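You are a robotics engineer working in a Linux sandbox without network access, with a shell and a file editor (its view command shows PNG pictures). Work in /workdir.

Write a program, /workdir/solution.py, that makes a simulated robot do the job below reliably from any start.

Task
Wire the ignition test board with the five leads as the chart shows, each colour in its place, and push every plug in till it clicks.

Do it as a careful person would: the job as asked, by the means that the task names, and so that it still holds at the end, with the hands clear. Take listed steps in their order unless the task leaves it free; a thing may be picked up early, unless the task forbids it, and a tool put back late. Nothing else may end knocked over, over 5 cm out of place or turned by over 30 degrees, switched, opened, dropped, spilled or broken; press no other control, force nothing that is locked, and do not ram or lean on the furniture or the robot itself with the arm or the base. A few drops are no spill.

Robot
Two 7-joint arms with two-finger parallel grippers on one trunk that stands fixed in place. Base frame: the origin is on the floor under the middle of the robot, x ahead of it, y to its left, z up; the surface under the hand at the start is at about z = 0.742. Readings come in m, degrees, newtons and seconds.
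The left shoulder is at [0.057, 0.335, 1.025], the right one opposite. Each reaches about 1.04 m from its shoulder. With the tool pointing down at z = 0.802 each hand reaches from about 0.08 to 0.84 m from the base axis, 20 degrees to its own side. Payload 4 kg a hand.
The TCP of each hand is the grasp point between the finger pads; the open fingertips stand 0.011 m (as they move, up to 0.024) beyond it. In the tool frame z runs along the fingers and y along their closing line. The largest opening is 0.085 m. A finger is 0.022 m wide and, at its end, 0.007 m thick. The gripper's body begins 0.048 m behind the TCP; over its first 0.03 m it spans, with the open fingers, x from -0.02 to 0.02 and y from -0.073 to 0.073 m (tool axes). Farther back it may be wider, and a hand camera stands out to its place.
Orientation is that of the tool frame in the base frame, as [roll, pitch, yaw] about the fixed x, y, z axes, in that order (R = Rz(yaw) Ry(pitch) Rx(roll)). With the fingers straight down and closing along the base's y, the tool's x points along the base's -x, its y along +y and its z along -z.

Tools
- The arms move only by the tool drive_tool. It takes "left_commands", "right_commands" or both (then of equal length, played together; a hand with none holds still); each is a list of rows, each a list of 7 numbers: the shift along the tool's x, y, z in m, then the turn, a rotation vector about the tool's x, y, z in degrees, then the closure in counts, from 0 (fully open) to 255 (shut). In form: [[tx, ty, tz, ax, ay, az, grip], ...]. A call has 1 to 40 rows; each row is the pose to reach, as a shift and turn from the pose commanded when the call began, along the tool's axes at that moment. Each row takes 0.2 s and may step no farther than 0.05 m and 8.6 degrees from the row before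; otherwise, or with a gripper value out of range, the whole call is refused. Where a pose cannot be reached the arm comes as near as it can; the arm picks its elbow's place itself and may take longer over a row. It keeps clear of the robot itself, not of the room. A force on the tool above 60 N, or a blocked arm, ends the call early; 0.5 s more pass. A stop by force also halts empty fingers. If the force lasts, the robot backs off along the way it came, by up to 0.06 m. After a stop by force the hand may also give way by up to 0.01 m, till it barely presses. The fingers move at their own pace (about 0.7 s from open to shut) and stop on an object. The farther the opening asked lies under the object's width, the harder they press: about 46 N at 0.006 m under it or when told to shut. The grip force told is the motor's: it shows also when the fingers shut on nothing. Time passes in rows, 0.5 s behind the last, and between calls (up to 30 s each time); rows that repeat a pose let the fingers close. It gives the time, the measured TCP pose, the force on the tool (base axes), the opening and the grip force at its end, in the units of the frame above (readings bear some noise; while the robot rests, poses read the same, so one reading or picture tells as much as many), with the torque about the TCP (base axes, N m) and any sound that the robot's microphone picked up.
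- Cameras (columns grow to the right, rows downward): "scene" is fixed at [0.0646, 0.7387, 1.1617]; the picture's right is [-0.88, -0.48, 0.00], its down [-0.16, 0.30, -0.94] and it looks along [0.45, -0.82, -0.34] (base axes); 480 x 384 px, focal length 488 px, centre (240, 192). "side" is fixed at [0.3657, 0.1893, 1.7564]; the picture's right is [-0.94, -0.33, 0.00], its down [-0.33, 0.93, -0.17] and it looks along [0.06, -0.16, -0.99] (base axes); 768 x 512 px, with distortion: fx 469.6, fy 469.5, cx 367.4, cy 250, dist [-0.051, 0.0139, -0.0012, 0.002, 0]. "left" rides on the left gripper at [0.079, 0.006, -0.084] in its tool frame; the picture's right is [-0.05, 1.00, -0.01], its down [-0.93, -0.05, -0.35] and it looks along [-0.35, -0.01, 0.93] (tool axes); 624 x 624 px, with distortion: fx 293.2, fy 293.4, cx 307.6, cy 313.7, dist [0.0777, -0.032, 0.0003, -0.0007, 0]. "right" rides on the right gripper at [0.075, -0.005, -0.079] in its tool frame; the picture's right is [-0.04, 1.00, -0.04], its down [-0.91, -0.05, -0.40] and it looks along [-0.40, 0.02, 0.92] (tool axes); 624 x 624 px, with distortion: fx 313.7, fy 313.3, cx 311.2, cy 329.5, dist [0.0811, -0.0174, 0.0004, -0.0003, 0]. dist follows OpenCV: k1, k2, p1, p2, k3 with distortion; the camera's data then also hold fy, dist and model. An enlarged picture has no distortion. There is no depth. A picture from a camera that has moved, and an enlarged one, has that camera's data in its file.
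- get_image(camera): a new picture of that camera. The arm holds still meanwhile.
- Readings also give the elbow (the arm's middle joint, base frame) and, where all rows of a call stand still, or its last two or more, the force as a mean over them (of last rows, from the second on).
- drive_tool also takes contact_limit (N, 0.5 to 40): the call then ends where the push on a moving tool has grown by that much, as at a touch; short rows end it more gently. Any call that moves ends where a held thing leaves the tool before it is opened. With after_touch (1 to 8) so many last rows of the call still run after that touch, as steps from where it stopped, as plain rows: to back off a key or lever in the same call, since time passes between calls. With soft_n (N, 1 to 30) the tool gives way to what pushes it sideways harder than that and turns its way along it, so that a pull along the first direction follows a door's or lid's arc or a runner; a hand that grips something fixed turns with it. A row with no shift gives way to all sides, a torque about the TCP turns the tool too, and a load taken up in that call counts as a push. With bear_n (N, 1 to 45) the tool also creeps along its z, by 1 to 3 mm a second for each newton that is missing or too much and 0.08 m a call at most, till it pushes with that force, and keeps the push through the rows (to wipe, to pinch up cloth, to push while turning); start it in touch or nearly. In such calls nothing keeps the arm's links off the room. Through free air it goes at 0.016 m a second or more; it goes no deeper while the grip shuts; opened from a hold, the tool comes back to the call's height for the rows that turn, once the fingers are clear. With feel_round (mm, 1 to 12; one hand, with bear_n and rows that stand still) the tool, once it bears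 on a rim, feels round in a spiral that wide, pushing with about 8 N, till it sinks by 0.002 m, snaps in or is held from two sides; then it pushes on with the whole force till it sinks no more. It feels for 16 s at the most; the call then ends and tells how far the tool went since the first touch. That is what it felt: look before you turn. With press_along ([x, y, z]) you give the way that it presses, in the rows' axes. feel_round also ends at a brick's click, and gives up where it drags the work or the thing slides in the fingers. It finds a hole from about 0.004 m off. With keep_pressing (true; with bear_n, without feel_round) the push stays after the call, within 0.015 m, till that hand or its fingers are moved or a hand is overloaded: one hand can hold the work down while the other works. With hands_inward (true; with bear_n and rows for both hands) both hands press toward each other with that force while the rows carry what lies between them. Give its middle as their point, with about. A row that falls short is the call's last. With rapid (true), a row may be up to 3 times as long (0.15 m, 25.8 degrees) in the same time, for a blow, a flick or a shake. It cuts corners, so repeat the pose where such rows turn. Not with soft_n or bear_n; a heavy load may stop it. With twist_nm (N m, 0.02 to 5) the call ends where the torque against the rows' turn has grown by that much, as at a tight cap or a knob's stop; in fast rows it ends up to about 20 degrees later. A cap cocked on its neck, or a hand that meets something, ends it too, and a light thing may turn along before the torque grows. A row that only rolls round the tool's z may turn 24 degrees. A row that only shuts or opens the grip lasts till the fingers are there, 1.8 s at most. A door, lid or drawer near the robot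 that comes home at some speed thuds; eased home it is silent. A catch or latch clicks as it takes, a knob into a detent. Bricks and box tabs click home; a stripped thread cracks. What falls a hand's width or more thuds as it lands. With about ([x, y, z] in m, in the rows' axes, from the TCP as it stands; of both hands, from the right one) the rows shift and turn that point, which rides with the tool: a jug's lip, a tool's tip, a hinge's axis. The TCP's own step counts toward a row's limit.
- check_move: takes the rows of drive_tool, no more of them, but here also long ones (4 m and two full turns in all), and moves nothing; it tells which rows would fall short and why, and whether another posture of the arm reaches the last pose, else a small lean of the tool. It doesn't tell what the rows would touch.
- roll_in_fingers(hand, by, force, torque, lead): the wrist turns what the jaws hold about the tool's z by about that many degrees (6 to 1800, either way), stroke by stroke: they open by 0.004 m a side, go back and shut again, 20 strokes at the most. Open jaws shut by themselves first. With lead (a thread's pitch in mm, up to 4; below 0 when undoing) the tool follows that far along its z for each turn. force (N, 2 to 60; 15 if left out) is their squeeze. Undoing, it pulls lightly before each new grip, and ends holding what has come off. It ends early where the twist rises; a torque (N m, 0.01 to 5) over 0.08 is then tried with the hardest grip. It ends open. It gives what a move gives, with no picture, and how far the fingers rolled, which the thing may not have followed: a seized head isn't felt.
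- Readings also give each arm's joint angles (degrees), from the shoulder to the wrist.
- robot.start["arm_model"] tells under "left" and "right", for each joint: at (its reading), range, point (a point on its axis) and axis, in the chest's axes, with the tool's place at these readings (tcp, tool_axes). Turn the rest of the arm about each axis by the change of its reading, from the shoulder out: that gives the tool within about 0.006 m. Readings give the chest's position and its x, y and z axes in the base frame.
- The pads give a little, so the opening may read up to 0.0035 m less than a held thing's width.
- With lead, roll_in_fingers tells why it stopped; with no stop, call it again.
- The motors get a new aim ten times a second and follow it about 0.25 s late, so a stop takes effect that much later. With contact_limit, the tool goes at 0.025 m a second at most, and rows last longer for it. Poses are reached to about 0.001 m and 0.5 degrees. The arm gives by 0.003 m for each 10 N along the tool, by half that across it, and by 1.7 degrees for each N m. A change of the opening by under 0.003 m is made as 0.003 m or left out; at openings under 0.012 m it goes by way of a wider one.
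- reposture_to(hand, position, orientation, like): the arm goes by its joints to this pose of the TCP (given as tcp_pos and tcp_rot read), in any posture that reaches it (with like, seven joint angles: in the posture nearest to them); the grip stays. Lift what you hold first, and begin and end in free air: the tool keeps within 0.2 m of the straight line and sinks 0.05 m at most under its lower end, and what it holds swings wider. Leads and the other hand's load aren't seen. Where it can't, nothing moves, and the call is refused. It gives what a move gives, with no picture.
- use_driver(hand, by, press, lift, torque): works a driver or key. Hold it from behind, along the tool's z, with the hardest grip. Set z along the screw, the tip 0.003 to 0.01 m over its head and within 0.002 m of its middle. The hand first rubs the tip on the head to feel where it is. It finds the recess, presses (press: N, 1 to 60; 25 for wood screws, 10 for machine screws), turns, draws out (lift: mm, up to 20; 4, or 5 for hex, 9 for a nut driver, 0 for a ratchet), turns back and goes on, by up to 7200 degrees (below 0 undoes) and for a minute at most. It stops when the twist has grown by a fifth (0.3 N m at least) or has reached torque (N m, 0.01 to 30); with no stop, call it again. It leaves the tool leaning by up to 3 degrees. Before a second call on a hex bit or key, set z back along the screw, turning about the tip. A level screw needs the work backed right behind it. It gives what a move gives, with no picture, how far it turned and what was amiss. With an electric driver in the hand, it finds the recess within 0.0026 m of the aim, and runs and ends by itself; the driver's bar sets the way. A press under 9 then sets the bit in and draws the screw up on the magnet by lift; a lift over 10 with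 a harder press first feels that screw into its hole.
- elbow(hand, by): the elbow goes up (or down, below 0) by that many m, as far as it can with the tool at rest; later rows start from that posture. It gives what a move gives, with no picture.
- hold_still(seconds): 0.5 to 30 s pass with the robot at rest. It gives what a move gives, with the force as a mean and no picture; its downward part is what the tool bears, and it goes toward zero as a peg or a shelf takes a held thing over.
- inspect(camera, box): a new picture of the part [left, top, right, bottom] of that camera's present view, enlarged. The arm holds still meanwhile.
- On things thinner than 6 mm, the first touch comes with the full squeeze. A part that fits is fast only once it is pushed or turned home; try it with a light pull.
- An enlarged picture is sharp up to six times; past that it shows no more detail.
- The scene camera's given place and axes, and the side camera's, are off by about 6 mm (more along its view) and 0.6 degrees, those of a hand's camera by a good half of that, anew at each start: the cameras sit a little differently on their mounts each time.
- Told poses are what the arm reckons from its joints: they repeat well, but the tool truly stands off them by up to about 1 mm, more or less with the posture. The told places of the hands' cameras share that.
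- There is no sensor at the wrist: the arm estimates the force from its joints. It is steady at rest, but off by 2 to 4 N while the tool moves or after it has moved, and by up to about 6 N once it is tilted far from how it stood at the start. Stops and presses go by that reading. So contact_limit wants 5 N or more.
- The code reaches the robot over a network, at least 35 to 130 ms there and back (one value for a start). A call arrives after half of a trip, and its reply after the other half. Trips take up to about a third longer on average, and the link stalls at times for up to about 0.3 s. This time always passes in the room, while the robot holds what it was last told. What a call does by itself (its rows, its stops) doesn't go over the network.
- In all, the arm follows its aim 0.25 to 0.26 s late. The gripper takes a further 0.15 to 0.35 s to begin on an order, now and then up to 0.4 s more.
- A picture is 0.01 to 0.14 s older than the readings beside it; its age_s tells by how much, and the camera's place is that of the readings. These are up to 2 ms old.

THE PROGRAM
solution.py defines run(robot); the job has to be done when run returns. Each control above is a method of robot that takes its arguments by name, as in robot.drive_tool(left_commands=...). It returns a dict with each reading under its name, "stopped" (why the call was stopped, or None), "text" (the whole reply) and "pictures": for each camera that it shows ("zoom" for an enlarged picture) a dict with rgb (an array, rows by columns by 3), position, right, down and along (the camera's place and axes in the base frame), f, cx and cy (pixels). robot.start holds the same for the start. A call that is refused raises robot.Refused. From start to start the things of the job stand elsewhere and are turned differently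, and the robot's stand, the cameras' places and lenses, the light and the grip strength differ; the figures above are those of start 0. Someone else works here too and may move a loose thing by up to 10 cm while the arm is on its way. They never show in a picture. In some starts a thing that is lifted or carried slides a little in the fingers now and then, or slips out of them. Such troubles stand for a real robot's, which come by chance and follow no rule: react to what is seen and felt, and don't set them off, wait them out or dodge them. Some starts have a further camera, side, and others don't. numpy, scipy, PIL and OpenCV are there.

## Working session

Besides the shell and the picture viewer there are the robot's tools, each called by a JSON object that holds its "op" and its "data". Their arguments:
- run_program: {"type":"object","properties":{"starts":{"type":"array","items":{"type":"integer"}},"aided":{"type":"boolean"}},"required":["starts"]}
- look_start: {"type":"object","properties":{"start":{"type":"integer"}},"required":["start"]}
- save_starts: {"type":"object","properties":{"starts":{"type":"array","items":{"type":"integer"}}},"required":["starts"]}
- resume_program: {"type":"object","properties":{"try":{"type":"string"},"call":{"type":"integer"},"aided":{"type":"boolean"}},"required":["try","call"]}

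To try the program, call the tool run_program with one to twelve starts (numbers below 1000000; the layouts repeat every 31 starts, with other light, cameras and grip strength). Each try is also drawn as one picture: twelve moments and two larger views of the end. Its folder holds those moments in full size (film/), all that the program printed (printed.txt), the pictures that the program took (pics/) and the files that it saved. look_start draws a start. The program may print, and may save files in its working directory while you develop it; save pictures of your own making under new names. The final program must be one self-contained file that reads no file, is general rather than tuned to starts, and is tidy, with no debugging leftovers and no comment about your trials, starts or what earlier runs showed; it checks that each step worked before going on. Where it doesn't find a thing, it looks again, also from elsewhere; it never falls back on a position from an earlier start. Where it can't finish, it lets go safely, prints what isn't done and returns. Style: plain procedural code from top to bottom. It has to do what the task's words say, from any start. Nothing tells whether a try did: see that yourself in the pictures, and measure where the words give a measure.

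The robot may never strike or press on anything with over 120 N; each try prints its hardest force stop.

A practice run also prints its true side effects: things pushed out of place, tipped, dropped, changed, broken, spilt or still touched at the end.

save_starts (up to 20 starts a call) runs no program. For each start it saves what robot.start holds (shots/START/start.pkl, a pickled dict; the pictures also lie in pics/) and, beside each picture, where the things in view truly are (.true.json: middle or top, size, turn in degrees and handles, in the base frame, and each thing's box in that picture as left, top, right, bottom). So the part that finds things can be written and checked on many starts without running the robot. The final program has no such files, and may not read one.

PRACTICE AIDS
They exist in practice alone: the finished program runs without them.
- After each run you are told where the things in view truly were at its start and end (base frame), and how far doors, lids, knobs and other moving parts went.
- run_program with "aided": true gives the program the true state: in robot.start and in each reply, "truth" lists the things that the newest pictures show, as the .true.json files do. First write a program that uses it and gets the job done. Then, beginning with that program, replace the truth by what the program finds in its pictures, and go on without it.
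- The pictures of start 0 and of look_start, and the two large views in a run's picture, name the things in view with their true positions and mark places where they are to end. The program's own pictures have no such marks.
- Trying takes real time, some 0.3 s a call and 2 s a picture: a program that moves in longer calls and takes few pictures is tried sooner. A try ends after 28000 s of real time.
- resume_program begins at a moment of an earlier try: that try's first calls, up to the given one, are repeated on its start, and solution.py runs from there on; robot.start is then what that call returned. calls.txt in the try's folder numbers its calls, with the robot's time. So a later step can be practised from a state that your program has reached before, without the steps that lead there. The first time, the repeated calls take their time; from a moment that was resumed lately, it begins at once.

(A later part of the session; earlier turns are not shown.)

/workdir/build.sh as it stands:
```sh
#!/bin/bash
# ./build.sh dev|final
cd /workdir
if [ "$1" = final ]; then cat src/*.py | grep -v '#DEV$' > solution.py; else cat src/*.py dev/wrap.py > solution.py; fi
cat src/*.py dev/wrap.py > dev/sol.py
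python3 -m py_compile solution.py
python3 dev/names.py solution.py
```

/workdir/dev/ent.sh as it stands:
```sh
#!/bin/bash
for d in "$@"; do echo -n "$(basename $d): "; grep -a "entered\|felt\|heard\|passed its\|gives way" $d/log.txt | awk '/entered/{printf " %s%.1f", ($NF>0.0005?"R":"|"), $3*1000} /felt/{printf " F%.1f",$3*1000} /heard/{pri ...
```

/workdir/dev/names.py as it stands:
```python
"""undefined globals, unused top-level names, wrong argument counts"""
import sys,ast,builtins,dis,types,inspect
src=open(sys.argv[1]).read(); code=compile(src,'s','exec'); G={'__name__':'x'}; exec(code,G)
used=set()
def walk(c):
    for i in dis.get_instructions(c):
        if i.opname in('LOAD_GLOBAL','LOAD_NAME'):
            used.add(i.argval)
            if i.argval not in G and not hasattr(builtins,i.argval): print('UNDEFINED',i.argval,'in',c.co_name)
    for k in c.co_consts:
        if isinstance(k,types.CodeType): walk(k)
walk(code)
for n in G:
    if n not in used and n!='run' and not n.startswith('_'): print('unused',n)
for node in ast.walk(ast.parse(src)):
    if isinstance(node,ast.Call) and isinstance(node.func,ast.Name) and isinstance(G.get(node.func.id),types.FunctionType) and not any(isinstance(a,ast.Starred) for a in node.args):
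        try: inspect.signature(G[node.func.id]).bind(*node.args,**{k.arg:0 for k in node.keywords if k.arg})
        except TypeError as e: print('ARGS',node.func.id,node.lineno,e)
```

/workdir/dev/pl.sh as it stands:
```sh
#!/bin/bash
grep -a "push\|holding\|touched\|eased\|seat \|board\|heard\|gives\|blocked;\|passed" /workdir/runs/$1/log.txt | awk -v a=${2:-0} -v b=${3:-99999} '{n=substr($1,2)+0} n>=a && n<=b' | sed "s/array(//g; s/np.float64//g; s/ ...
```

{"op": "run_program", "data": {"starts": [101,95,99,174,177,180], "aided": true}}

```text
start 101: the program ran to its end; ended at 1419 s after 824 calls; force stops 0; side effects: none; picture: runs/065_start101/film.png
truly, at the start (base frame, m): red lead middle [0.337, -0.037, 0.752]; red plug middle [0.456, -0.072, 0.755], turned -132.0 degrees; red plug middle [0.403, -0.065, 0.755], turned -45.0 degrees; orange lead middle [0.353, -0.276, 0.752]; orange plug middle [0.456, -0.319, 0.755], turned -126.0 degrees; orange plug middle [0.452, -0.336, 0.755], turned -110.0 degrees; green lead middle [0.422, 0.215, 0.752]; green plug middle [0.528, 0.215, 0.755], turned -136.0 degrees; green plug middle [0.519, 0.13, 0.755], turned -126.0 degrees; blue lead middle [0.337, -0.139, 0.752]; blue plug middle [0.428, -0.118, 0.755], turned -97.0 degrees; blue plug middle [0.467, -0.153, 0.755], turned -102.0 degrees; yellow lead middle [0.385, 0.102, 0.752]; yellow plug middle [0.474, 0.061, 0.755], turned -156.0 degrees; yellow plug middle [0.465, 0.001, 0.755], turned -126.0 degrees; plug cap middle [0.551, 0.382, 0.781], turned -133.0 degrees
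truly, at the end (base frame, m): red lead middle [0.435, -0.226, 0.759]; red plug middle [0.547, -0.197, 0.778], turned -95.0 degrees; red plug middle [0.538, -0.289, 0.778], turned -95.0 degrees; orange lead middle [0.443, -0.141, 0.772]; orange plug middle [0.555, -0.106, 0.778], turned -168.0 degrees; orange plug middle [0.55, -0.159, 0.778], turned 85.0 degrees; green lead middle [0.457, -0.157, 0.77]; green plug middle [0.542, -0.25, 0.778], turned 93.0 degrees; green plug middle [0.558, -0.067, 0.778], turned -95.0 degrees; blue lead middle [0.461, 0.066, 0.761]; blue plug middle [0.575, 0.116, 0.778], turned -95.0 degrees; blue plug middle [0.565, 0.01, 0.778], turned -95.0 degrees; yellow lead middle [0.466, 0.124, 0.763]; yellow plug middle [0.581, 0.184, 0.778], turned -95.0 degrees; yellow plug middle [0.569, 0.049, 0.778], turned -95.0 degrees; long head nut middle [0.489, 0.406, 0.772], turned -133.0 degrees
10 of 10 plugs are home.

start 95: the program ran to its end; ended at 1587 s after 896 calls; force stops 0; side effects: none; picture: runs/065_start95/film.png
truly, at the start (base frame, m): red lead middle [0.428, -0.086, 0.746]; red plug middle [0.524, -0.127, 0.748], turned -133.0 degrees; red plug middle [0.513, -0.175, 0.748], turned -138.0 degrees; orange lead middle [0.323, -0.304, 0.744]; orange plug middle [0.455, -0.298, 0.748], turned -102.0 degrees; orange plug middle [0.41, -0.34, 0.748], turned -88.0 degrees; green lead middle [0.466, 0.043, 0.744]; green plug middle [0.549, 0.147, 0.748], turned -39.0 degrees; green plug middle [0.567, 0.053, 0.748], turned -37.0 degrees; blue lead middle [0.416, -0.176, 0.744]; blue plug middle [0.485, -0.276, 0.748], turned -161.0 degrees; blue plug middle [0.451, -0.27, 0.748], turned -132.0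 degrees; yellow lead middle [0.399, -0.018, 0.745]; yellow plug middle [0.529, -0.029, 0.748], turned -104.0 degrees; yellow plug middle [0.479, -0.029, 0.748], turned -81.0 degrees; ignition test board middle [0.613, -0.134, 0.816], turned -97.0 degrees
truly, at the end (base frame, m): red lead middle [0.432, -0.316, 0.751]; red plug middle [0.545, -0.277, 0.77], turned -96.0 degrees; red plug middle [0.536, -0.365, 0.77], turned -96.0 degrees; orange lead middle [0.441, -0.211, 0.754]; orange plug middle [0.555, -0.189, 0.77], turned -96.0 degrees; orange plug middle [0.549, -0.24, 0.77], turned -96.0 degrees; green lead middle [0.446, -0.224, 0.754]; green plug middle [0.559, -0.153, 0.77], turned -96.0 degrees; green plug middle [0.54, -0.328, 0.77], turned -96.0 degrees; blue lead middle [0.473, -0.014, 0.753]; blue plug middle [0.566, -0.079, 0.77], turned -96.0 degrees; blue plug middle [0.577, 0.023, 0.77], turned -96.0 degrees; yellow lead middle [0.488, 0.05, 0.767]; yellow plug middle [0.57, -0.042, 0.77], turned -96.0 degrees; yellow plug middle [0.584, 0.088, 0.77], turned 78.0 degrees; dowel sleeve middle [0.44, 0.412, 0.76], turned -131.0 degrees
10 of 10 plugs are home.

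start 99: the program ran to its end; ended at 1339 s after 772 calls; force stops 0; side effects: none; picture: runs/065_start99/film.png
truly, at the start (base frame, m): red lead middle [0.499, -0.042, 0.737]; red plug middle [0.602, 0.031, 0.741], turned -74.0 degrees; red plug middle [0.597, -0.051, 0.741], turned -74.0 degrees; orange lead middle [0.488, -0.283, 0.737]; orange plug middle [0.6, -0.22, 0.741], turned -75.0 degrees; orange plug middle [0.595, -0.303, 0.741], turned -71.0 degrees; green lead middle [0.397, 0.101, 0.737]; green plug middle [0.504, 0.146, 0.741], turned -80.0 degrees; green plug middle [0.513, 0.095, 0.741], turned -80.0 degrees; blue lead middle [0.555, -0.165, 0.737]; blue plug middle [0.631, -0.116, 0.741], turned -46.0 degrees; blue plug middle [0.662, -0.1, 0.741], turned -41.0 degrees; yellow lead middle [0.477, 0.121, 0.739]; yellow plug middle [0.588, 0.146, 0.741], turned -90.0 degrees; yellow plug middle [0.588, 0.094, 0.741], turned -90.0 degrees; ignition test board middle [0.746, -0.031, 0.81], turned -79.0 degrees
truly, at the end (base frame, m): red lead middle [0.616, -0.261, 0.75]; red plug middle [0.725, -0.281, 0.763], turned -78.0 degrees; red plug middle [0.707, -0.194, 0.763], turned -78.0 degrees; orange lead middle [0.585, -0.158, 0.749]; orange plug middle [0.689, -0.107, 0.763], turned -78.0 degrees; orange plug middle [0.699, -0.157, 0.763], turned -78.0 degrees; green lead middle [0.6, -0.184, 0.75]; green plug middle [0.681, -0.07, 0.763], turned -78.0 degrees; green plug middle [0.718, -0.244, 0.763], turned -68.0 degrees; blue lead middle [0.549, 0.046, 0.755]; blue plug middle [0.644, 0.104, 0.763], turned -78.0 degrees; blue plug middle [0.665, 0.003, 0.763], turned 26.0 degrees; yellow lead middle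 [0.538, 0.083, 0.754]; yellow plug middle [0.63, 0.168, 0.763], turned -78.0 degrees; yellow plug middle [0.657, 0.04, 0.763], turned -78.0 degrees; head washer middle [0.441, 0.446, 0.753], turned -22.0 degrees
10 of 10 plugs are home.

start 174: the program ran to its end; ended at 1215 s after 675 calls; force stops 0; side effects: none; picture: runs/065_start174/film.png
truly, at the start (base frame, m): red lead middle [0.422, -0.155, 0.742]; red plug middle [0.535, -0.139, 0.746], turned -89.0 degrees; red plug middle [0.529, -0.208, 0.746], turned -125.0 degrees; orange lead middle [0.386, -0.388, 0.742]; orange plug middle [0.451, -0.301, 0.746], turned -62.0 degrees; orange plug middle [0.522, -0.388, 0.746], turned -85.0 degrees; green lead middle [0.525, 0.168, 0.742]; green plug middle [0.603, 0.22, 0.746], turned -84.0 degrees; green plug middle [0.648, 0.184, 0.746], turned -102.0 degrees; blue lead middle [0.347, -0.245, 0.742]; blue plug middle [0.467, -0.199, 0.746], turned -55.0 degrees; blue plug middle [0.438, -0.247, 0.746], turned -90.0 degrees; yellow lead middle [0.41, 0.046, 0.743]; yellow plug middle [0.485, -0.01, 0.746], turned -138.0 degrees; yellow plug middle [0.526, 0.008, 0.746], turned -125.0 degrees; ignition test board middle [0.675, -0.186, 0.816], turned -99.0 degrees
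truly, at the end (base frame, m): red lead middle [0.478, -0.366, 0.751]; red plug middle [0.571, -0.416, 0.769], turned -99.0 degrees; red plug middle [0.585, -0.327, 0.769], turned -98.0 degrees; orange lead middle [0.494, -0.267, 0.754]; orange plug middle [0.59, -0.289, 0.769], turned -99.0 degrees; orange plug middle [0.598, -0.237, 0.769], turned -99.0 degrees; green lead middle [0.486, -0.284, 0.755]; green plug middle [0.604, -0.199, 0.768], turned -98.0 degrees; green plug middle [0.577, -0.379, 0.768], turned -99.0 degrees; blue lead middle [0.526, -0.047, 0.753]; blue plug middle [0.616, -0.123, 0.769], turned -99.0 degrees; blue plug middle [0.631, -0.019, 0.769], turned -99.0 degrees; yellow lead middle [0.541, -0.006, 0.751]; yellow plug middle [0.621, -0.085, 0.768], turned -99.0 degrees; yellow plug middle [0.641, 0.047, 0.768], turned -98.0 degrees; dowel sleeve middle [0.449, 0.4, 0.757], turned -71.0 degrees
10 of 10 plugs are home.

start 177: the program ran to its end; ended at 1085 s after 605 calls; force stops 0; side effects: none; picture: runs/065_start177/film.png
truly, at the start (base frame, m): red lead middle [0.345, 0.063, 0.743]; red plug middle [0.456, 0.046, 0.743], turned -91.0 degrees; red plug middle [0.431, -0.017, 0.743], turned -131.0 degrees; orange lead middle [0.279, -0.268, 0.74]; orange plug middle [0.344, -0.165, 0.743], turned -7.0 degrees; orange plug middle [0.37, -0.226, 0.743], turned -31.0 degrees; green lead middle [0.26, 0.246, 0.74]; green plug middle [0.36, 0.329, 0.743], turned -83.0 degrees; green plug middle [0.379, 0.193, 0.743], turned -81.0 degrees; blue lead middle [0.345, -0.09, 0.74]; blue plug middle [0.448, -0.063, 0.743], turned -60.0 degrees; blue plug middle [0.461, -0.078, 0.743], turned -74.0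 degrees; yellow lead middle [0.312, 0.098, 0.74]; yellow plug middle [0.409, 0.164, 0.743], turned -68.0 degrees; yellow plug middle [0.428, 0.116, 0.744], turned -70.0 degrees; ignition test board middle [0.594, 0.06, 0.817], turned -89.0 degrees
truly, at the end (base frame, m): red lead middle [0.416, -0.137, 0.75]; red plug middle [0.525, -0.101, 0.767], turned -89.0 degrees; red plug middle [0.526, -0.196, 0.767], turned -90.0 degrees; orange lead middle [0.417, -0.035, 0.754]; orange plug middle [0.524, -0.061, 0.767], turned -89.0 degrees; orange plug middle [0.523, -0.006, 0.767], turned -80.0 degrees; green lead middle [0.42, -0.062, 0.75]; green plug middle [0.523, 0.034, 0.767], turned -89.0 degrees; green plug middle [0.525, -0.156, 0.767], turned -89.0 degrees; blue lead middle [0.431, 0.211, 0.765]; blue plug middle [0.521, 0.224, 0.767], turned -89.0 degrees; blue plug middle [0.522, 0.114, 0.767], turned 180.0 degrees; yellow lead middle [0.412, 0.224, 0.749]; yellow plug middle [0.52, 0.294, 0.767], turned -89.0 degrees; yellow plug middle [0.522, 0.154, 0.767], turned -89.0 degrees; plug cap middle [0.475, 0.5, 0.769], turned -123.0 degrees
10 of 10 plugs are home.

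start 180: the program ran to its end; ended at 1290 s after 691 calls; force stops 0; side effects: none; picture: runs/065_start180/film.png
truly, at the start (base frame, m): red lead middle [0.334, 0.121, 0.733]; red plug middle [0.452, 0.153, 0.737], turned -103.0 degrees; red plug middle [0.44, 0.111, 0.737], turned -77.0 degrees; orange lead middle [0.4, -0.153, 0.736]; orange plug middle [0.478, -0.093, 0.737], turned -72.0 degrees; orange plug middle [0.535, -0.162, 0.737], turned -65.0 degrees; green lead middle [0.388, 0.353, 0.733]; green plug middle [0.463, 0.441, 0.737], turned -40.0 degrees; green plug middle [0.493, 0.41, 0.737], turned -56.0 degrees; blue lead middle [0.404, -0.048, 0.734]; blue plug middle [0.486, 0.039, 0.737], turned -58.0 degrees; blue plug middle [0.513, -0.006, 0.737], turned -57.0 degrees; yellow lead middle [0.387, 0.247, 0.733]; yellow plug middle [0.488, 0.351, 0.737], turned -60.0 degrees; yellow plug middle [0.483, 0.246, 0.737], turned -46.0 degrees; plug cap middle [0.432, 0.63, 0.762], turned -116.0 degrees
truly, at the end (base frame, m): red lead middle [0.493, -0.114, 0.745]; red plug middle [0.602, -0.146, 0.762], turned -80.0 degrees; red plug middle [0.584, -0.049, 0.762], turned -79.0 degrees; orange lead middle [0.472, -0.014, 0.759]; orange plug middle [0.577, -0.008, 0.762], turned -80.0 degrees; orange plug middle [0.566, 0.049, 0.762], turned 100.0 degrees; green lead middle [0.475, -0.025, 0.743]; green plug middle [0.559, 0.089, 0.762], turned -79.0 degrees; green plug middle [0.595, -0.105, 0.762], turned -80.0 degrees; blue lead middle [0.423, 0.213, 0.743]; blue plug middle [0.523, 0.285, 0.762], turned -80.0 degrees; blue plug middle [0.544, 0.172, 0.762], turned -80.0 degrees; yellow lead middle [0.415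, 0.265, 0.743]; yellow plug middle [0.51, 0.356, 0.762], turned -80.0 degrees; yellow plug middle [0.536, 0.213, 0.762], turned -80.0 degrees; plug cap middle [0.432, 0.63, 0.762], turned -116.0 degrees
10 of 10 plugs are home.
```

```bash
cd /workdir && dev/ent.sh runs/065_* | sed 's/ snap/*/g'; echo; dev/ent.sh runs/064_* | sed 's/ snap/*/g'; cp -r src dev/src_v13
```

```text
065_start101:  |-0.2 R3.5* |3.7 g* |3.9 g* |4.6 g* |4.0* |0.2 R3.1* |4.2* |4.3* |3.0* |-0.8 R1.6 F5.2*
065_start174:  |7.2* |3.5* |7.2* |3.3* |-0.5 R5.6* |2.9* |6.8* |6.3* |7.0* |4.1*
065_start177:  |4.9* |7.1* |6.3* |4.5* thud |5.2* |4.2* |5.2* |7.1* |4.5* |5.4*
065_start180:  |4.8* |6.8* |6.6* |5.9* |7.2* |4.6* |6.7* |4.8* |6.5* |6.3*
065_start95:  |3.5* |-0.4 R3.1* |0.6 R3.2* |0.1 R2.6* |3.5 g* |-0.2 R4.2* |4.8* |4.0 g* |3.6 g* |4.9*
065_start99:  |4.7* |4.9* |6.6* |5.3* |4.7* |6.8* |5.4* |5.7* |5.6* |4.1*

064_start106:  R3.9 g* R5.3 g* R5.0 g* R5.4 g* R3.9* R5.3* |4.9* R4.9* |4.9* R2.6 F6.3*
064_start171:  R4.0* |4.3* R3.4* R0.2 F5.7* R4.5* |4.3* |3.8* |3.6* R3.7* |3.5 g*
064_start174:  |7.7* R2.3 F6.6* R6.5* R4.7* |0.6 F79.7
064_start176:  R6.8* |4.9* |7.5* R6.4* R4.7* R7.3* |7.1* R5.0* |7.0* R7.2*
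064_start177:  R1.5* F13.2 R4.6* R6.1* R4.6* R2.0 F10.4* R1.1 F7.4* R6.1* R5.0* R5.0* R5.9*
064_start178:  R4.4* R1.6 F8.7* R3.9* R5.3* R3.8* R5.2* R5.2* R4.7* R4.5* R5.4*
064_start179:  R7.2* R7.4* R8.0* R5.4* R4.5* |7.7* |8.0* R1.6 F8.0* R5.7* R7.1*
064_start21:  R1.0 F6.4 g* R3.9 g* R3.5 g* R5.4 g* |4.5* R4.2* R3.6* R4.5* R4.0* R4.1*
```

```bash
cd /workdir && n=$(grep -an "thud" runs/065_start177/log.txt | head -1 | cut -d: -f1); sed -n "$((n-12)),$((n+10))p" runs/065_start177/log.txt | grep -av "truth\|scene" | sed "s/array(//g; s/np.float64//g; s/  */ /g" | cut -c1-150; grep -ac thud runs/0{47,48,49,54,55,59,60,64,65}_*/log.txt | grep -v ":0"; grep -n "def lay_out" -A42 src/50_grip.py
```

```text
[265] TAKE blue [-0.096 -0.1 0.017] 30.7820 3 left
[274] close [([ 0.4592, -0.0795, 0.7443, 15.4093, 0.4443, -1.5853]), 1.34, 0.95), ([ 0.4458, -0.0652, 0.7443, 30.3083, 0.6667, -0.5675]), 1.3, 0.96)]
[274] grip 3 {'cost': 102.1412, 'blocked': 139.0408, 'shift': 0.0022, 'opening': 0.0201, 'depth': 0.0005, 'tilt': 24.6667, 'yaw': 30.3083}
[274] grip None {'cost': 102.1412, 'blocked': 139.0408, 'shift': 0.0022, 'opening': 0.0201, 'depth': 0.0005, 'tilt': 24.6667, 'yaw': 30.3083}
[274] setback blocked
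[283] cord grip {'cost': (5.084058881493204), 'blocked': (0.014061582879513427), 'tip': [ 0.3231, -0.0644, 0.7379]), 'opening': 0.017, 'ahead': (0.128
[287] down [ 0.0013 0.0116 -0.4 ] [-1. 0.4 0.8]
[288] cord width 0.0020
[289] layout -0.0860 0.0900 -0.2560
[290] stop stopped in row 4 (right hand): the held thing left the tool; the commanded pose is now the measured one
[290] heard thud
[290] lay [-0.166 -0.008 0. ] -59.2180
[305] stands [1, 3, 4, 6, 7, 8, 10] 7
[305] TAKE orange [-0.194 -0.2 0.006] 83.2820 7 right
[314] close [([ 0.3434, -0.1672, 0.7437, 83.0648, 0.2422, -0.2476]), 1.39, 0.95)]
[314] grip 7 {'cost': -0.0559, 'blocked': 0.0, 'shift': 0.0, 'opening': 0.024, 'depth': 0.0028, 'tilt': 9.2422, 'yaw': 83.0648}
[317] again [-0.3762 1.0718 0.0256] 0.3278 0.9279
[320] down [-0.3898 -0.3836 -0.286 ] [-1.1 -0.1 -0.2]
[321] width 0.0120
runs/047_start36/log.txt:1
runs/065_start177/log.txt:1
327:def lay_out(job, hand, colour, goal, socket, ahead=0.0, turn=0):
328-    """Lift a loose lead clear and come down to a pose so that its far plug ends ready for a socket.
329-
330-    That plug lands first, on a free spot; the cord is then drawn away from the board and laid in a bow.
331-    """
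332-    board = job["board"]
333-    length, trail = HANGING_LENGTH * board[4] - ahead, -0.06 if turn else 0.045
334-    if not lift_out(job, hand, length + 0.055, trail):
335-        return False
336-    end = to_board(board, goal[0] + FINGERTIP * goal[1][:, 2])
337-    wish = from_board(board, [-0.10, SOCKETS[socket] * board[4], 0])
338-    spots, cost = rate_spots(job, wish, {hand, pusher_for(job, socket)}, colour)
339-    into, left, _ = to_board(board, spots).T
340-    apart = np.abs(left - end[1])
341-    cost += 20 * (np.abs(into - np.clip(into, -0.17, -0.085)) + np.abs(apart - np.clip(apart, 0.08, 0.24)))
342-    into, left = into[cost.argmin()], left[cost.argmin()]
343-    log('layout', into, left, cost.min())  #DEV
344-    top = hanging_pose(job, hand, from_board(board, [into + 0.03, left, 0]), length + 0.055, trail)
345-    depth = max((length - into - abs(left - end[1])) / 2, 0.12)
346-    corners = np.array([to_board(board, top[0] + FINGERTIP * top[1][:, 2])[:2],
347-                        [-depth, left], [-depth, end[1]], end[:2]])
348-    run = np.r_[0, np.cumsum(np.linalg.norm(np.diff(corners, axis=0), axis=1))]
349-    way = []
350-    for corner, part in zip(corners, run / run[-1]):
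351-        axes = axes_between(top[1], goal[1], min(1.5 * part, 1))
352-        tip = from_board(board, [*corner, length + part * (end[2] - length)])
353-        way.append(unfolded(job, hand, tip, axes))
354-    return move(job, hand, [top] * 4 + way + [goal], 0.02, contact_limit=9)
355-
356-
357-def lay_down(job, hand, wish, hands, other_end, ahead=0.0, turn=0, tilt=0.0):
358-    """Lay a plug on a free spot, pointing to the board, and let go. It is held ahead of the fingers so far."""
359-    board = job["board"]
360-    spot = free_spot(job, wish, hands, other_end)
361-
362-    def awkwardness(yaw):
363-        fingers = spot - ahead * heading(yaw)
364-        apart = 0 if other_end is None else np.linalg.norm(fingers - other_end)
365-        return (abs(yaw - board[3]) / 60 + 60 * max(-0.24 - to_board(board, fingers)[0], 0)
366-                + 60 * max(apart + ahead - 0.31, 0) + 9 * (not can_turn_to(job, hand, fingers, wrap(yaw + turn))))
367-
368-    yaw = min(board[3] + np.arange(-75, 76, 15), key=awkwardness)
369-    axes = tool_axes(wrap(yaw + turn), tilt)
```

```bash
cd /workdir && ./build.sh final; grep -n "DEV\|log(\|_DBG\|truth\|open(\|pickle" solution.py; awk 'length>120' solution.py | wc -l; wc -l solution.py; md5sum solution.py; python3 -m pyflakes solution.py 2>&1 | head; grep -n "#" solution.py | grep -v -- "-----" | cut -c1-140; cp solution.py dev/solution_v13.py; sed -n '/^def begin/,/return job/p' solution.py
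```

```text
351:        down, right = np.gradient(np.log(view["smooth"]), axis=(0, 1))
557:            in_row &= np.abs(np.log(area / np.sqrt(area[i] * area[j]))) < 0.6
605:    red, green, blue = np.moveaxis(np.log(rgb + 8), -1, 0)
798:    look_of = np.dstack([tint(rgb) * 2.5, np.log(rgb.mean(-1) + 8) * 0.5])
0
1960 solution.py
afbb877026d262beea87e01ecd4d1089  solution.py
python3.13: No module named pyflakes
23:# Shapes in metres at nominal size; the true size follows from the sockets' spacing.
32:# The case and the five parts on it, in the board's frame: (from, to).
38:# The robot.
386:# A board is [x, y, z, yaw, size]: the foot of its middle socket, and the way plugs go in.
598:# A plug is {"colour": index, "pose": [x, y, z, yaw, pitch, roll]}: its body's middle and the
599:# way its pin points. In a view's labels, values under 0 are no lead:
629:    # Against the wood as white, a thin cord keeps its hue however much it is blurred into the table.
1280:    # A pin that lies under a cord is first drawn straight back.
def begin(robot):
    start = robot.start
    job = {"robot": robot, "reading": start, "heard": "", "aim": {}, "camera": {}, "shoulder": {},
           "grip": {hand: 0 for hand in SIDES}, "correction": {hand: np.zeros(6) for hand in SIDES},
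           "tip_offset": {hand: 0.0 for hand in SIDES}, "wood": np.array([120.0, 100.0, 70.0]),
           "seated": {}, "home": set(), "presses": [0] * len(SOCKETS), "full_presses": [0] * len(SOCKETS),
           "setbacks": [], "hold": 0, "slides": 0, "knocked": False, "board_in_doubt": False}
    for hand in SIDES:
        tcp, axes = job["aim"][hand] = pose_of(job, hand)
        view = job["camera"][hand] = look(job, hand)
        view["mount"] = (view["told"][0] - tcp) @ axes, view["told"][1] @ axes
        job["shoulder"][hand] = np.add(start["chest position"], start["arm_model"][hand]["point"][1])
    return job
```

{"op": "run_program", "data": {"starts": [26,27,28,29,30]}}

```text
start 26: the program ran to its end; ended at 1480 s after 763 calls; force stops 0; side effects: none; picture: runs/066_start26/film.png
truly, at the start (base frame, m): red lead middle [0.384, -0.197, 0.751]; red plug middle [0.488, -0.178, 0.755], turned -84.0 degrees; red plug middle [0.51, -0.217, 0.755], turned -94.0 degrees; orange lead middle [0.299, -0.425, 0.751]; orange plug middle [0.418, -0.385, 0.755], turned -90.0 degrees; orange plug middle [0.41, -0.451, 0.755], turned -77.0 degrees; green lead middle [0.507, 0.163, 0.751]; green plug middle [0.645, 0.127, 0.755], turned -114.0 degrees; green plug middle [0.531, 0.047, 0.755], turned -132.0 degrees; blue lead middle [0.352, -0.299, 0.751]; blue plug middle [0.471, -0.311, 0.755], turned -104.0 degrees; blue plug middle [0.459, -0.326, 0.755], turned -88.0 degrees; yellow lead middle [0.403, -0.06, 0.751]; yellow plug middle [0.525, -0.059, 0.755], turned -98.0 degrees; yellow plug middle [0.508, -0.108, 0.755], turned -97.0 degrees; plug cap middle [0.574, 0.265, 0.781], turned -150.0 degrees
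truly, at the end (base frame, m): red lead middle [0.413, -0.4, 0.769]; red plug middle [0.506, -0.465, 0.781], turned -137.0 degrees; red plug middle [0.53, -0.366, 0.781], turned -103.0 degrees; orange lead middle [0.436, -0.274, 0.763]; orange plug middle [0.554, -0.268, 0.781], turned -104.0 degrees; orange plug middle [0.54, -0.325, 0.781], turned -104.0 degrees; green lead middle [0.441, -0.299, 0.762]; green plug middle [0.564, -0.226, 0.781], turned -104.0 degrees; green plug middle [0.516, -0.424, 0.781], turned -104.0 degrees; blue lead middle [0.497, -0.057, 0.774]; blue plug middle [0.584, -0.143, 0.781], turned -104.0 degrees; blue plug middle [0.612, -0.028, 0.78], turned -6.0 degrees; yellow lead middle [0.506, -0.001, 0.761]; yellow plug middle [0.63, 0.044, 0.781], turned -104.0 degrees; yellow plug middle [0.594, -0.101, 0.781], turned -104.0 degrees; dowel sleeve middle [0.506, 0.428, 0.766], turned -150.0 degrees
10 of 10 plugs are home.

start 27: the program ran to its end; ended at 1396 s after 760 calls; force stops 0; side effects: none; picture: runs/066_start27/film.png
truly, at the start (base frame, m): red lead middle [0.504, 0.037, 0.736]; red plug middle [0.615, 0.026, 0.74], turned -84.0 degrees; red plug middle [0.617, 0.001, 0.74], turned -106.0 degrees; orange lead middle [0.403, -0.183, 0.736]; orange plug middle [0.491, -0.152, 0.74], turned -130.0 degrees; orange plug middle [0.527, -0.257, 0.74], turned -114.0 degrees; green lead middle [0.498, 0.318, 0.736]; green plug middle [0.572, 0.257, 0.74], turned -158.0 degrees; green plug middle [0.573, 0.209, 0.74], turned -132.0 degrees; blue lead middle [0.533, -0.069, 0.736]; blue plug middle [0.652, -0.058, 0.74], turned -84.0 degrees; blue plug middle [0.642, -0.119, 0.74], turned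 -106.0 degrees; yellow lead middle [0.462, 0.112, 0.736]; yellow plug middle [0.566, 0.164, 0.74], turned -80.0 degrees; yellow plug middle [0.586, 0.074, 0.74], turned -91.0 degrees; ignition test board middle [0.763, -0.066, 0.819], turned -102.0 degrees
truly, at the end (base frame, m): red lead middle [0.544, -0.241, 0.748]; red plug middle [0.631, -0.318, 0.766], turned -102.0 degrees; red plug middle [0.653, -0.218, 0.766], turned -102.0 degrees; orange lead middle [0.555, -0.13, 0.748]; orange plug middle [0.674, -0.118, 0.766], turned -102.0 degrees; orange plug middle [0.661, -0.176, 0.766], turned -102.0 degrees; green lead middle [0.566, -0.159, 0.756]; green plug middle [0.64, -0.276, 0.766], turned 85.0 degrees; green plug middle [0.683, -0.076, 0.766], turned -102.0 degrees; blue lead middle [0.612, 0.079, 0.758]; blue plug middle [0.724, 0.124, 0.766], turned 167.0 degrees; blue plug middle [0.7, 0.008, 0.766], turned 78.0 degrees; yellow lead middle [0.619, 0.151, 0.747]; yellow plug middle [0.739, 0.198, 0.766], turned -102.0 degrees; yellow plug middle [0.709, 0.05, 0.766], turned -102.0 degrees; dowel sleeve middle [0.642, 0.48, 0.75], turned -44.0 degrees
10 of 10 plugs are home.

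start 28: the program ran to its end; ended at 1469 s after 857 calls; force stops 0; side effects: none; picture: runs/066_start28/film.png
truly, at the start (base frame, m): red lead middle [0.384, 0.028, 0.742]; red plug middle [0.471, 0.041, 0.745], turned -114.0 degrees; red plug middle [0.512, 0.021, 0.744], turned -87.0 degrees; orange lead middle [0.414, -0.212, 0.741]; orange plug middle [0.522, -0.183, 0.744], turned -103.0 degrees; orange plug middle [0.531, -0.237, 0.744], turned -80.0 degrees; green lead middle [0.412, 0.302, 0.741]; green plug middle [0.513, 0.364, 0.744], turned -66.0 degrees; green plug middle [0.528, 0.259, 0.744], turned -81.0 degrees; blue lead middle [0.417, -0.097, 0.741]; blue plug middle [0.498, -0.049, 0.744], turned -91.0 degrees; blue plug middle [0.546, -0.083, 0.744], turned -67.0 degrees; yellow lead middle [0.388, 0.1, 0.741]; yellow plug middle [0.475, 0.191, 0.744], turned -53.0 degrees; yellow plug middle [0.5, 0.104, 0.744], turned -53.0 degrees; long head nut middle [0.439, 0.453, 0.762], turned -96.0 degrees
truly, at the end (base frame, m): red lead middle [0.496, -0.193, 0.755]; red plug middle [0.604, -0.245, 0.766], turned 87.0 degrees; red plug middle [0.608, -0.157, 0.766], turned 88.0 degrees; orange lead middle [0.505, -0.101, 0.749]; orange plug middle [0.609, -0.12, 0.766], turned -93.0 degrees; orange plug middle [0.611, -0.07, 0.766], turned -92.0 degrees; green lead middle [0.52, -0.112, 0.753]; green plug middle [0.606, -0.208, 0.766], turned -93.0 degrees; green plug middle [0.612, -0.033, 0.766], turned -92.0 degrees; blue lead middle [0.508, 0.101, 0.752]; blue plug middle [0.62, 0.143, 0.766], turned -92.0 degrees; blue plug middle [0.616, 0.041, 0.766], turned -92.0 degrees; yellow lead middle [0.512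, 0.153, 0.751]; yellow plug middle [0.623, 0.207, 0.766], turned -92.0 degrees; yellow plug middle [0.617, 0.078, 0.766], turned -92.0 degrees; plug cap middle [0.505, 0.473, 0.771], turned -96.0 degrees
10 of 10 plugs are home.

start 29: the program ran to its end; ended at 1466 s after 779 calls; force stops 0; side effects: none; picture: runs/066_start29/film.png
truly, at the start (base frame, m): red lead middle [0.505, -0.057, 0.748]; red plug middle [0.616, 0.005, 0.751], turned -76.0 degrees; red plug middle [0.61, -0.046, 0.751], turned -55.0 degrees; orange lead middle [0.499, -0.215, 0.747]; orange plug middle [0.605, -0.182, 0.751], turned -67.0 degrees; orange plug middle [0.615, -0.233, 0.751], turned -81.0 degrees; green lead middle [0.44, 0.15, 0.748]; green plug middle [0.505, 0.249, 0.751], turned -48.0 degrees; green plug middle [0.542, 0.212, 0.751], turned -45.0 degrees; blue lead middle [0.51, -0.088, 0.747]; blue plug middle [0.618, -0.113, 0.751], turned -131.0 degrees; blue plug middle [0.615, -0.136, 0.751], turned -96.0 degrees; yellow lead middle [0.452, 0.127, 0.748]; yellow plug middle [0.569, 0.108, 0.751], turned -113.0 degrees; yellow plug middle [0.549, 0.059, 0.751], turned -110.0 degrees; dowel sleeve middle [0.444, 0.417, 0.762], turned -60.0 degrees
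truly, at the end (base frame, m): red lead middle [0.603, -0.257, 0.757]; red plug middle [0.702, -0.184, 0.776], turned -77.0 degrees; red plug middle [0.723, -0.282, 0.776], turned -77.0 degrees; orange lead middle [0.576, -0.125, 0.757]; orange plug middle [0.677, -0.085, 0.776], turned -77.0 degrees; orange plug middle [0.692, -0.142, 0.776], turned -77.0 degrees; green lead middle [0.595, -0.168, 0.768]; green plug middle [0.715, -0.241, 0.776], turned 115.0 degrees; green plug middle [0.669, -0.043, 0.776], turned -77.0 degrees; blue lead middle [0.533, 0.061, 0.761]; blue plug middle [0.65, 0.04, 0.776], turned 103.0 degrees; blue plug middle [0.623, 0.154, 0.776], turned 103.0 degrees; yellow lead middle [0.517, 0.128, 0.759]; yellow plug middle [0.607, 0.227, 0.776], turned -77.0 degrees; yellow plug middle [0.64, 0.081, 0.776], turned -77.0 degrees; dowel sleeve middle [0.444, 0.417, 0.762], turned -60.0 degrees
10 of 10 plugs are home.

start 30: the program ran to its end; ended at 1407 s after 738 calls; force stops 0; side effects: none; picture: runs/066_start30/film.png
truly, at the start (base frame, m): red lead middle [0.407, 0.106, 0.737]; red plug middle [0.535, 0.128, 0.741], turned -101.0 degrees; red plug middle [0.502, 0.031, 0.741], turned -115.0 degrees; orange lead middle [0.325, -0.239, 0.737]; orange plug middle [0.419, -0.198, 0.741], turned -68.0 degrees; orange plug middle [0.455, -0.285, 0.741], turned -104.0 degrees; green lead middle [0.309, 0.298, 0.738]; green plug middle [0.429, 0.326, 0.741], turned -71.0 degrees; green plug middle [0.412, 0.231, 0.741], turned -110.0 degrees; blue lead middle [0.374, -0.03, 0.737]; blue plug middle [0.492, -0.034, 0.741], turned -99.0 degrees; blue plug middle [0.452, -0.094, 0.741], turned -170.0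 degrees; yellow lead middle [0.386, 0.249, 0.737]; yellow plug middle [0.505, 0.24, 0.741], turned -107.0 degrees; yellow plug middle [0.489, 0.19, 0.741], turned -107.0 degrees; ignition test board middle [0.64, 0.056, 0.82], turned -85.0 degrees
truly, at the end (base frame, m): red lead middle [0.482, -0.183, 0.754]; red plug middle [0.589, -0.224, 0.767], turned -100.0 degrees; red plug middle [0.579, -0.123, 0.767], turned -85.0 degrees; orange lead middle [0.461, -0.064, 0.746]; orange plug middle [0.57, -0.021, 0.767], turned -85.0 degrees; orange plug middle [0.575, -0.08, 0.767], turned -85.0 degrees; green lead middle [0.477, -0.084, 0.749]; green plug middle [0.566, 0.022, 0.767], turned -85.0 degrees; green plug middle [0.585, -0.181, 0.767], turned -85.0 degrees; blue lead middle [0.442, 0.17, 0.755]; blue plug middle [0.558, 0.108, 0.767], turned 95.0 degrees; blue plug middle [0.547, 0.225, 0.767], turned 95.0 degrees; yellow lead middle [0.438, 0.216, 0.748]; yellow plug middle [0.54, 0.3, 0.767], turned -85.0 degrees; yellow plug middle [0.554, 0.15, 0.767], turned -85.0 degrees; plug cap middle [0.415, 0.546, 0.766], turned -106.0 degrees
10 of 10 plugs are home.
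```

```bash
cd /workdir && cat > dev/row2.py <<'E'
import sys,re
names=dict(r='red',o='orange',g='green',b='blue',y='yellow')
for line in sys.stdin:
    if not line.strip(): continue
    name,rest=line.split(':'); v=[int(x)/1000 for x in rest.replace(',',' ').split()]
    print(name+':',' '.join('%s plug middle [%g, %g, %g]'%(names[c],*v[3*i:3*i+3]) for i,c in enumerate('rrooggbbyy')))
E
python3 dev/row2.py <<'E' | python3 dev/row.py
26: 506 -465 781, 530 -366 781, 554 -268 781, 540 -325 781, 564 -226 781, 516 -424 781, 584 -143 781, 612 -28 780, 630 44 781, 594 -101 781
27: 631 -318 766, 653 -218 766, 674 -118 766, 661 -176 766, 640 -276 766, 683 -76 766, 724 124 766, 700 8 766, 739 198 766, 709 50 766
28: 604 -245 766, 608 -157 766, 609 -120 766, 611 -70 766, 606 -208 766, 612 -33 766, 620 143 766, 616 41 766, 623 207 766, 617 78 766
29: 702 -184 776, 723 -282 776, 677 -85 776, 692 -142 776, 715 -241 776, 669 -43 776, 650 40 776, 623 154 776, 607 227 776, 640 81 776
30: 589 -224 767, 579 -123 767, 570 -21 767, 575 -80 767, 566 22 767, 585 -181 767, 558 108 767, 547 225 767, 540 300 767, 554 150 767
E
python3 - <<'E'
import cv2,numpy as np
ims=[cv2.imread(f'runs/066_start{s}/film/'+sorted(__import__('os').listdir(f'runs/066_start{s}/film'))[-1]) for s in range(26,31)]
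ims=[cv2.resize(i,(480,384)) for i in ims]+[np.zeros((384,480,3),np.uint8)]
cv2.imwrite('v/a.png',np.vstack([np.hstack(ims[:3]),np.hstack(ims[3:])]))
E
md5sum solution.py
```

```text
26 order True size 1.070 in mm [ 0.4 -0.1 -0.4 -0.2 -0.   0.2  0.  -0.   0.1  0. ] max other 0.7
27 order True size 1.075 in mm [-0.7 -0.2  0.3  0.1  0.7  0.5 -0.3  0.5 -0.4 -0.6] max other 0.3
28 order True size 0.923 in mm [ 0.4  0.  -0.3  0.2 -0.7 -0.2 -0.2  0.3  0.4 -0. ] max other 0.4
29 order True size 1.066 in mm [ 0.4 -0.4 -0.2  0.3  0.2 -1.4  0.4  0.8  0.6 -0.8] max other 0.5
30 order True size 1.074 in mm [-0.   0.   0.   0.1  0.1  0.1 -0.4 -0.4  0.2  0.2] max other 0.5
afbb877026d262beea87e01ecd4d1089  solution.py
```

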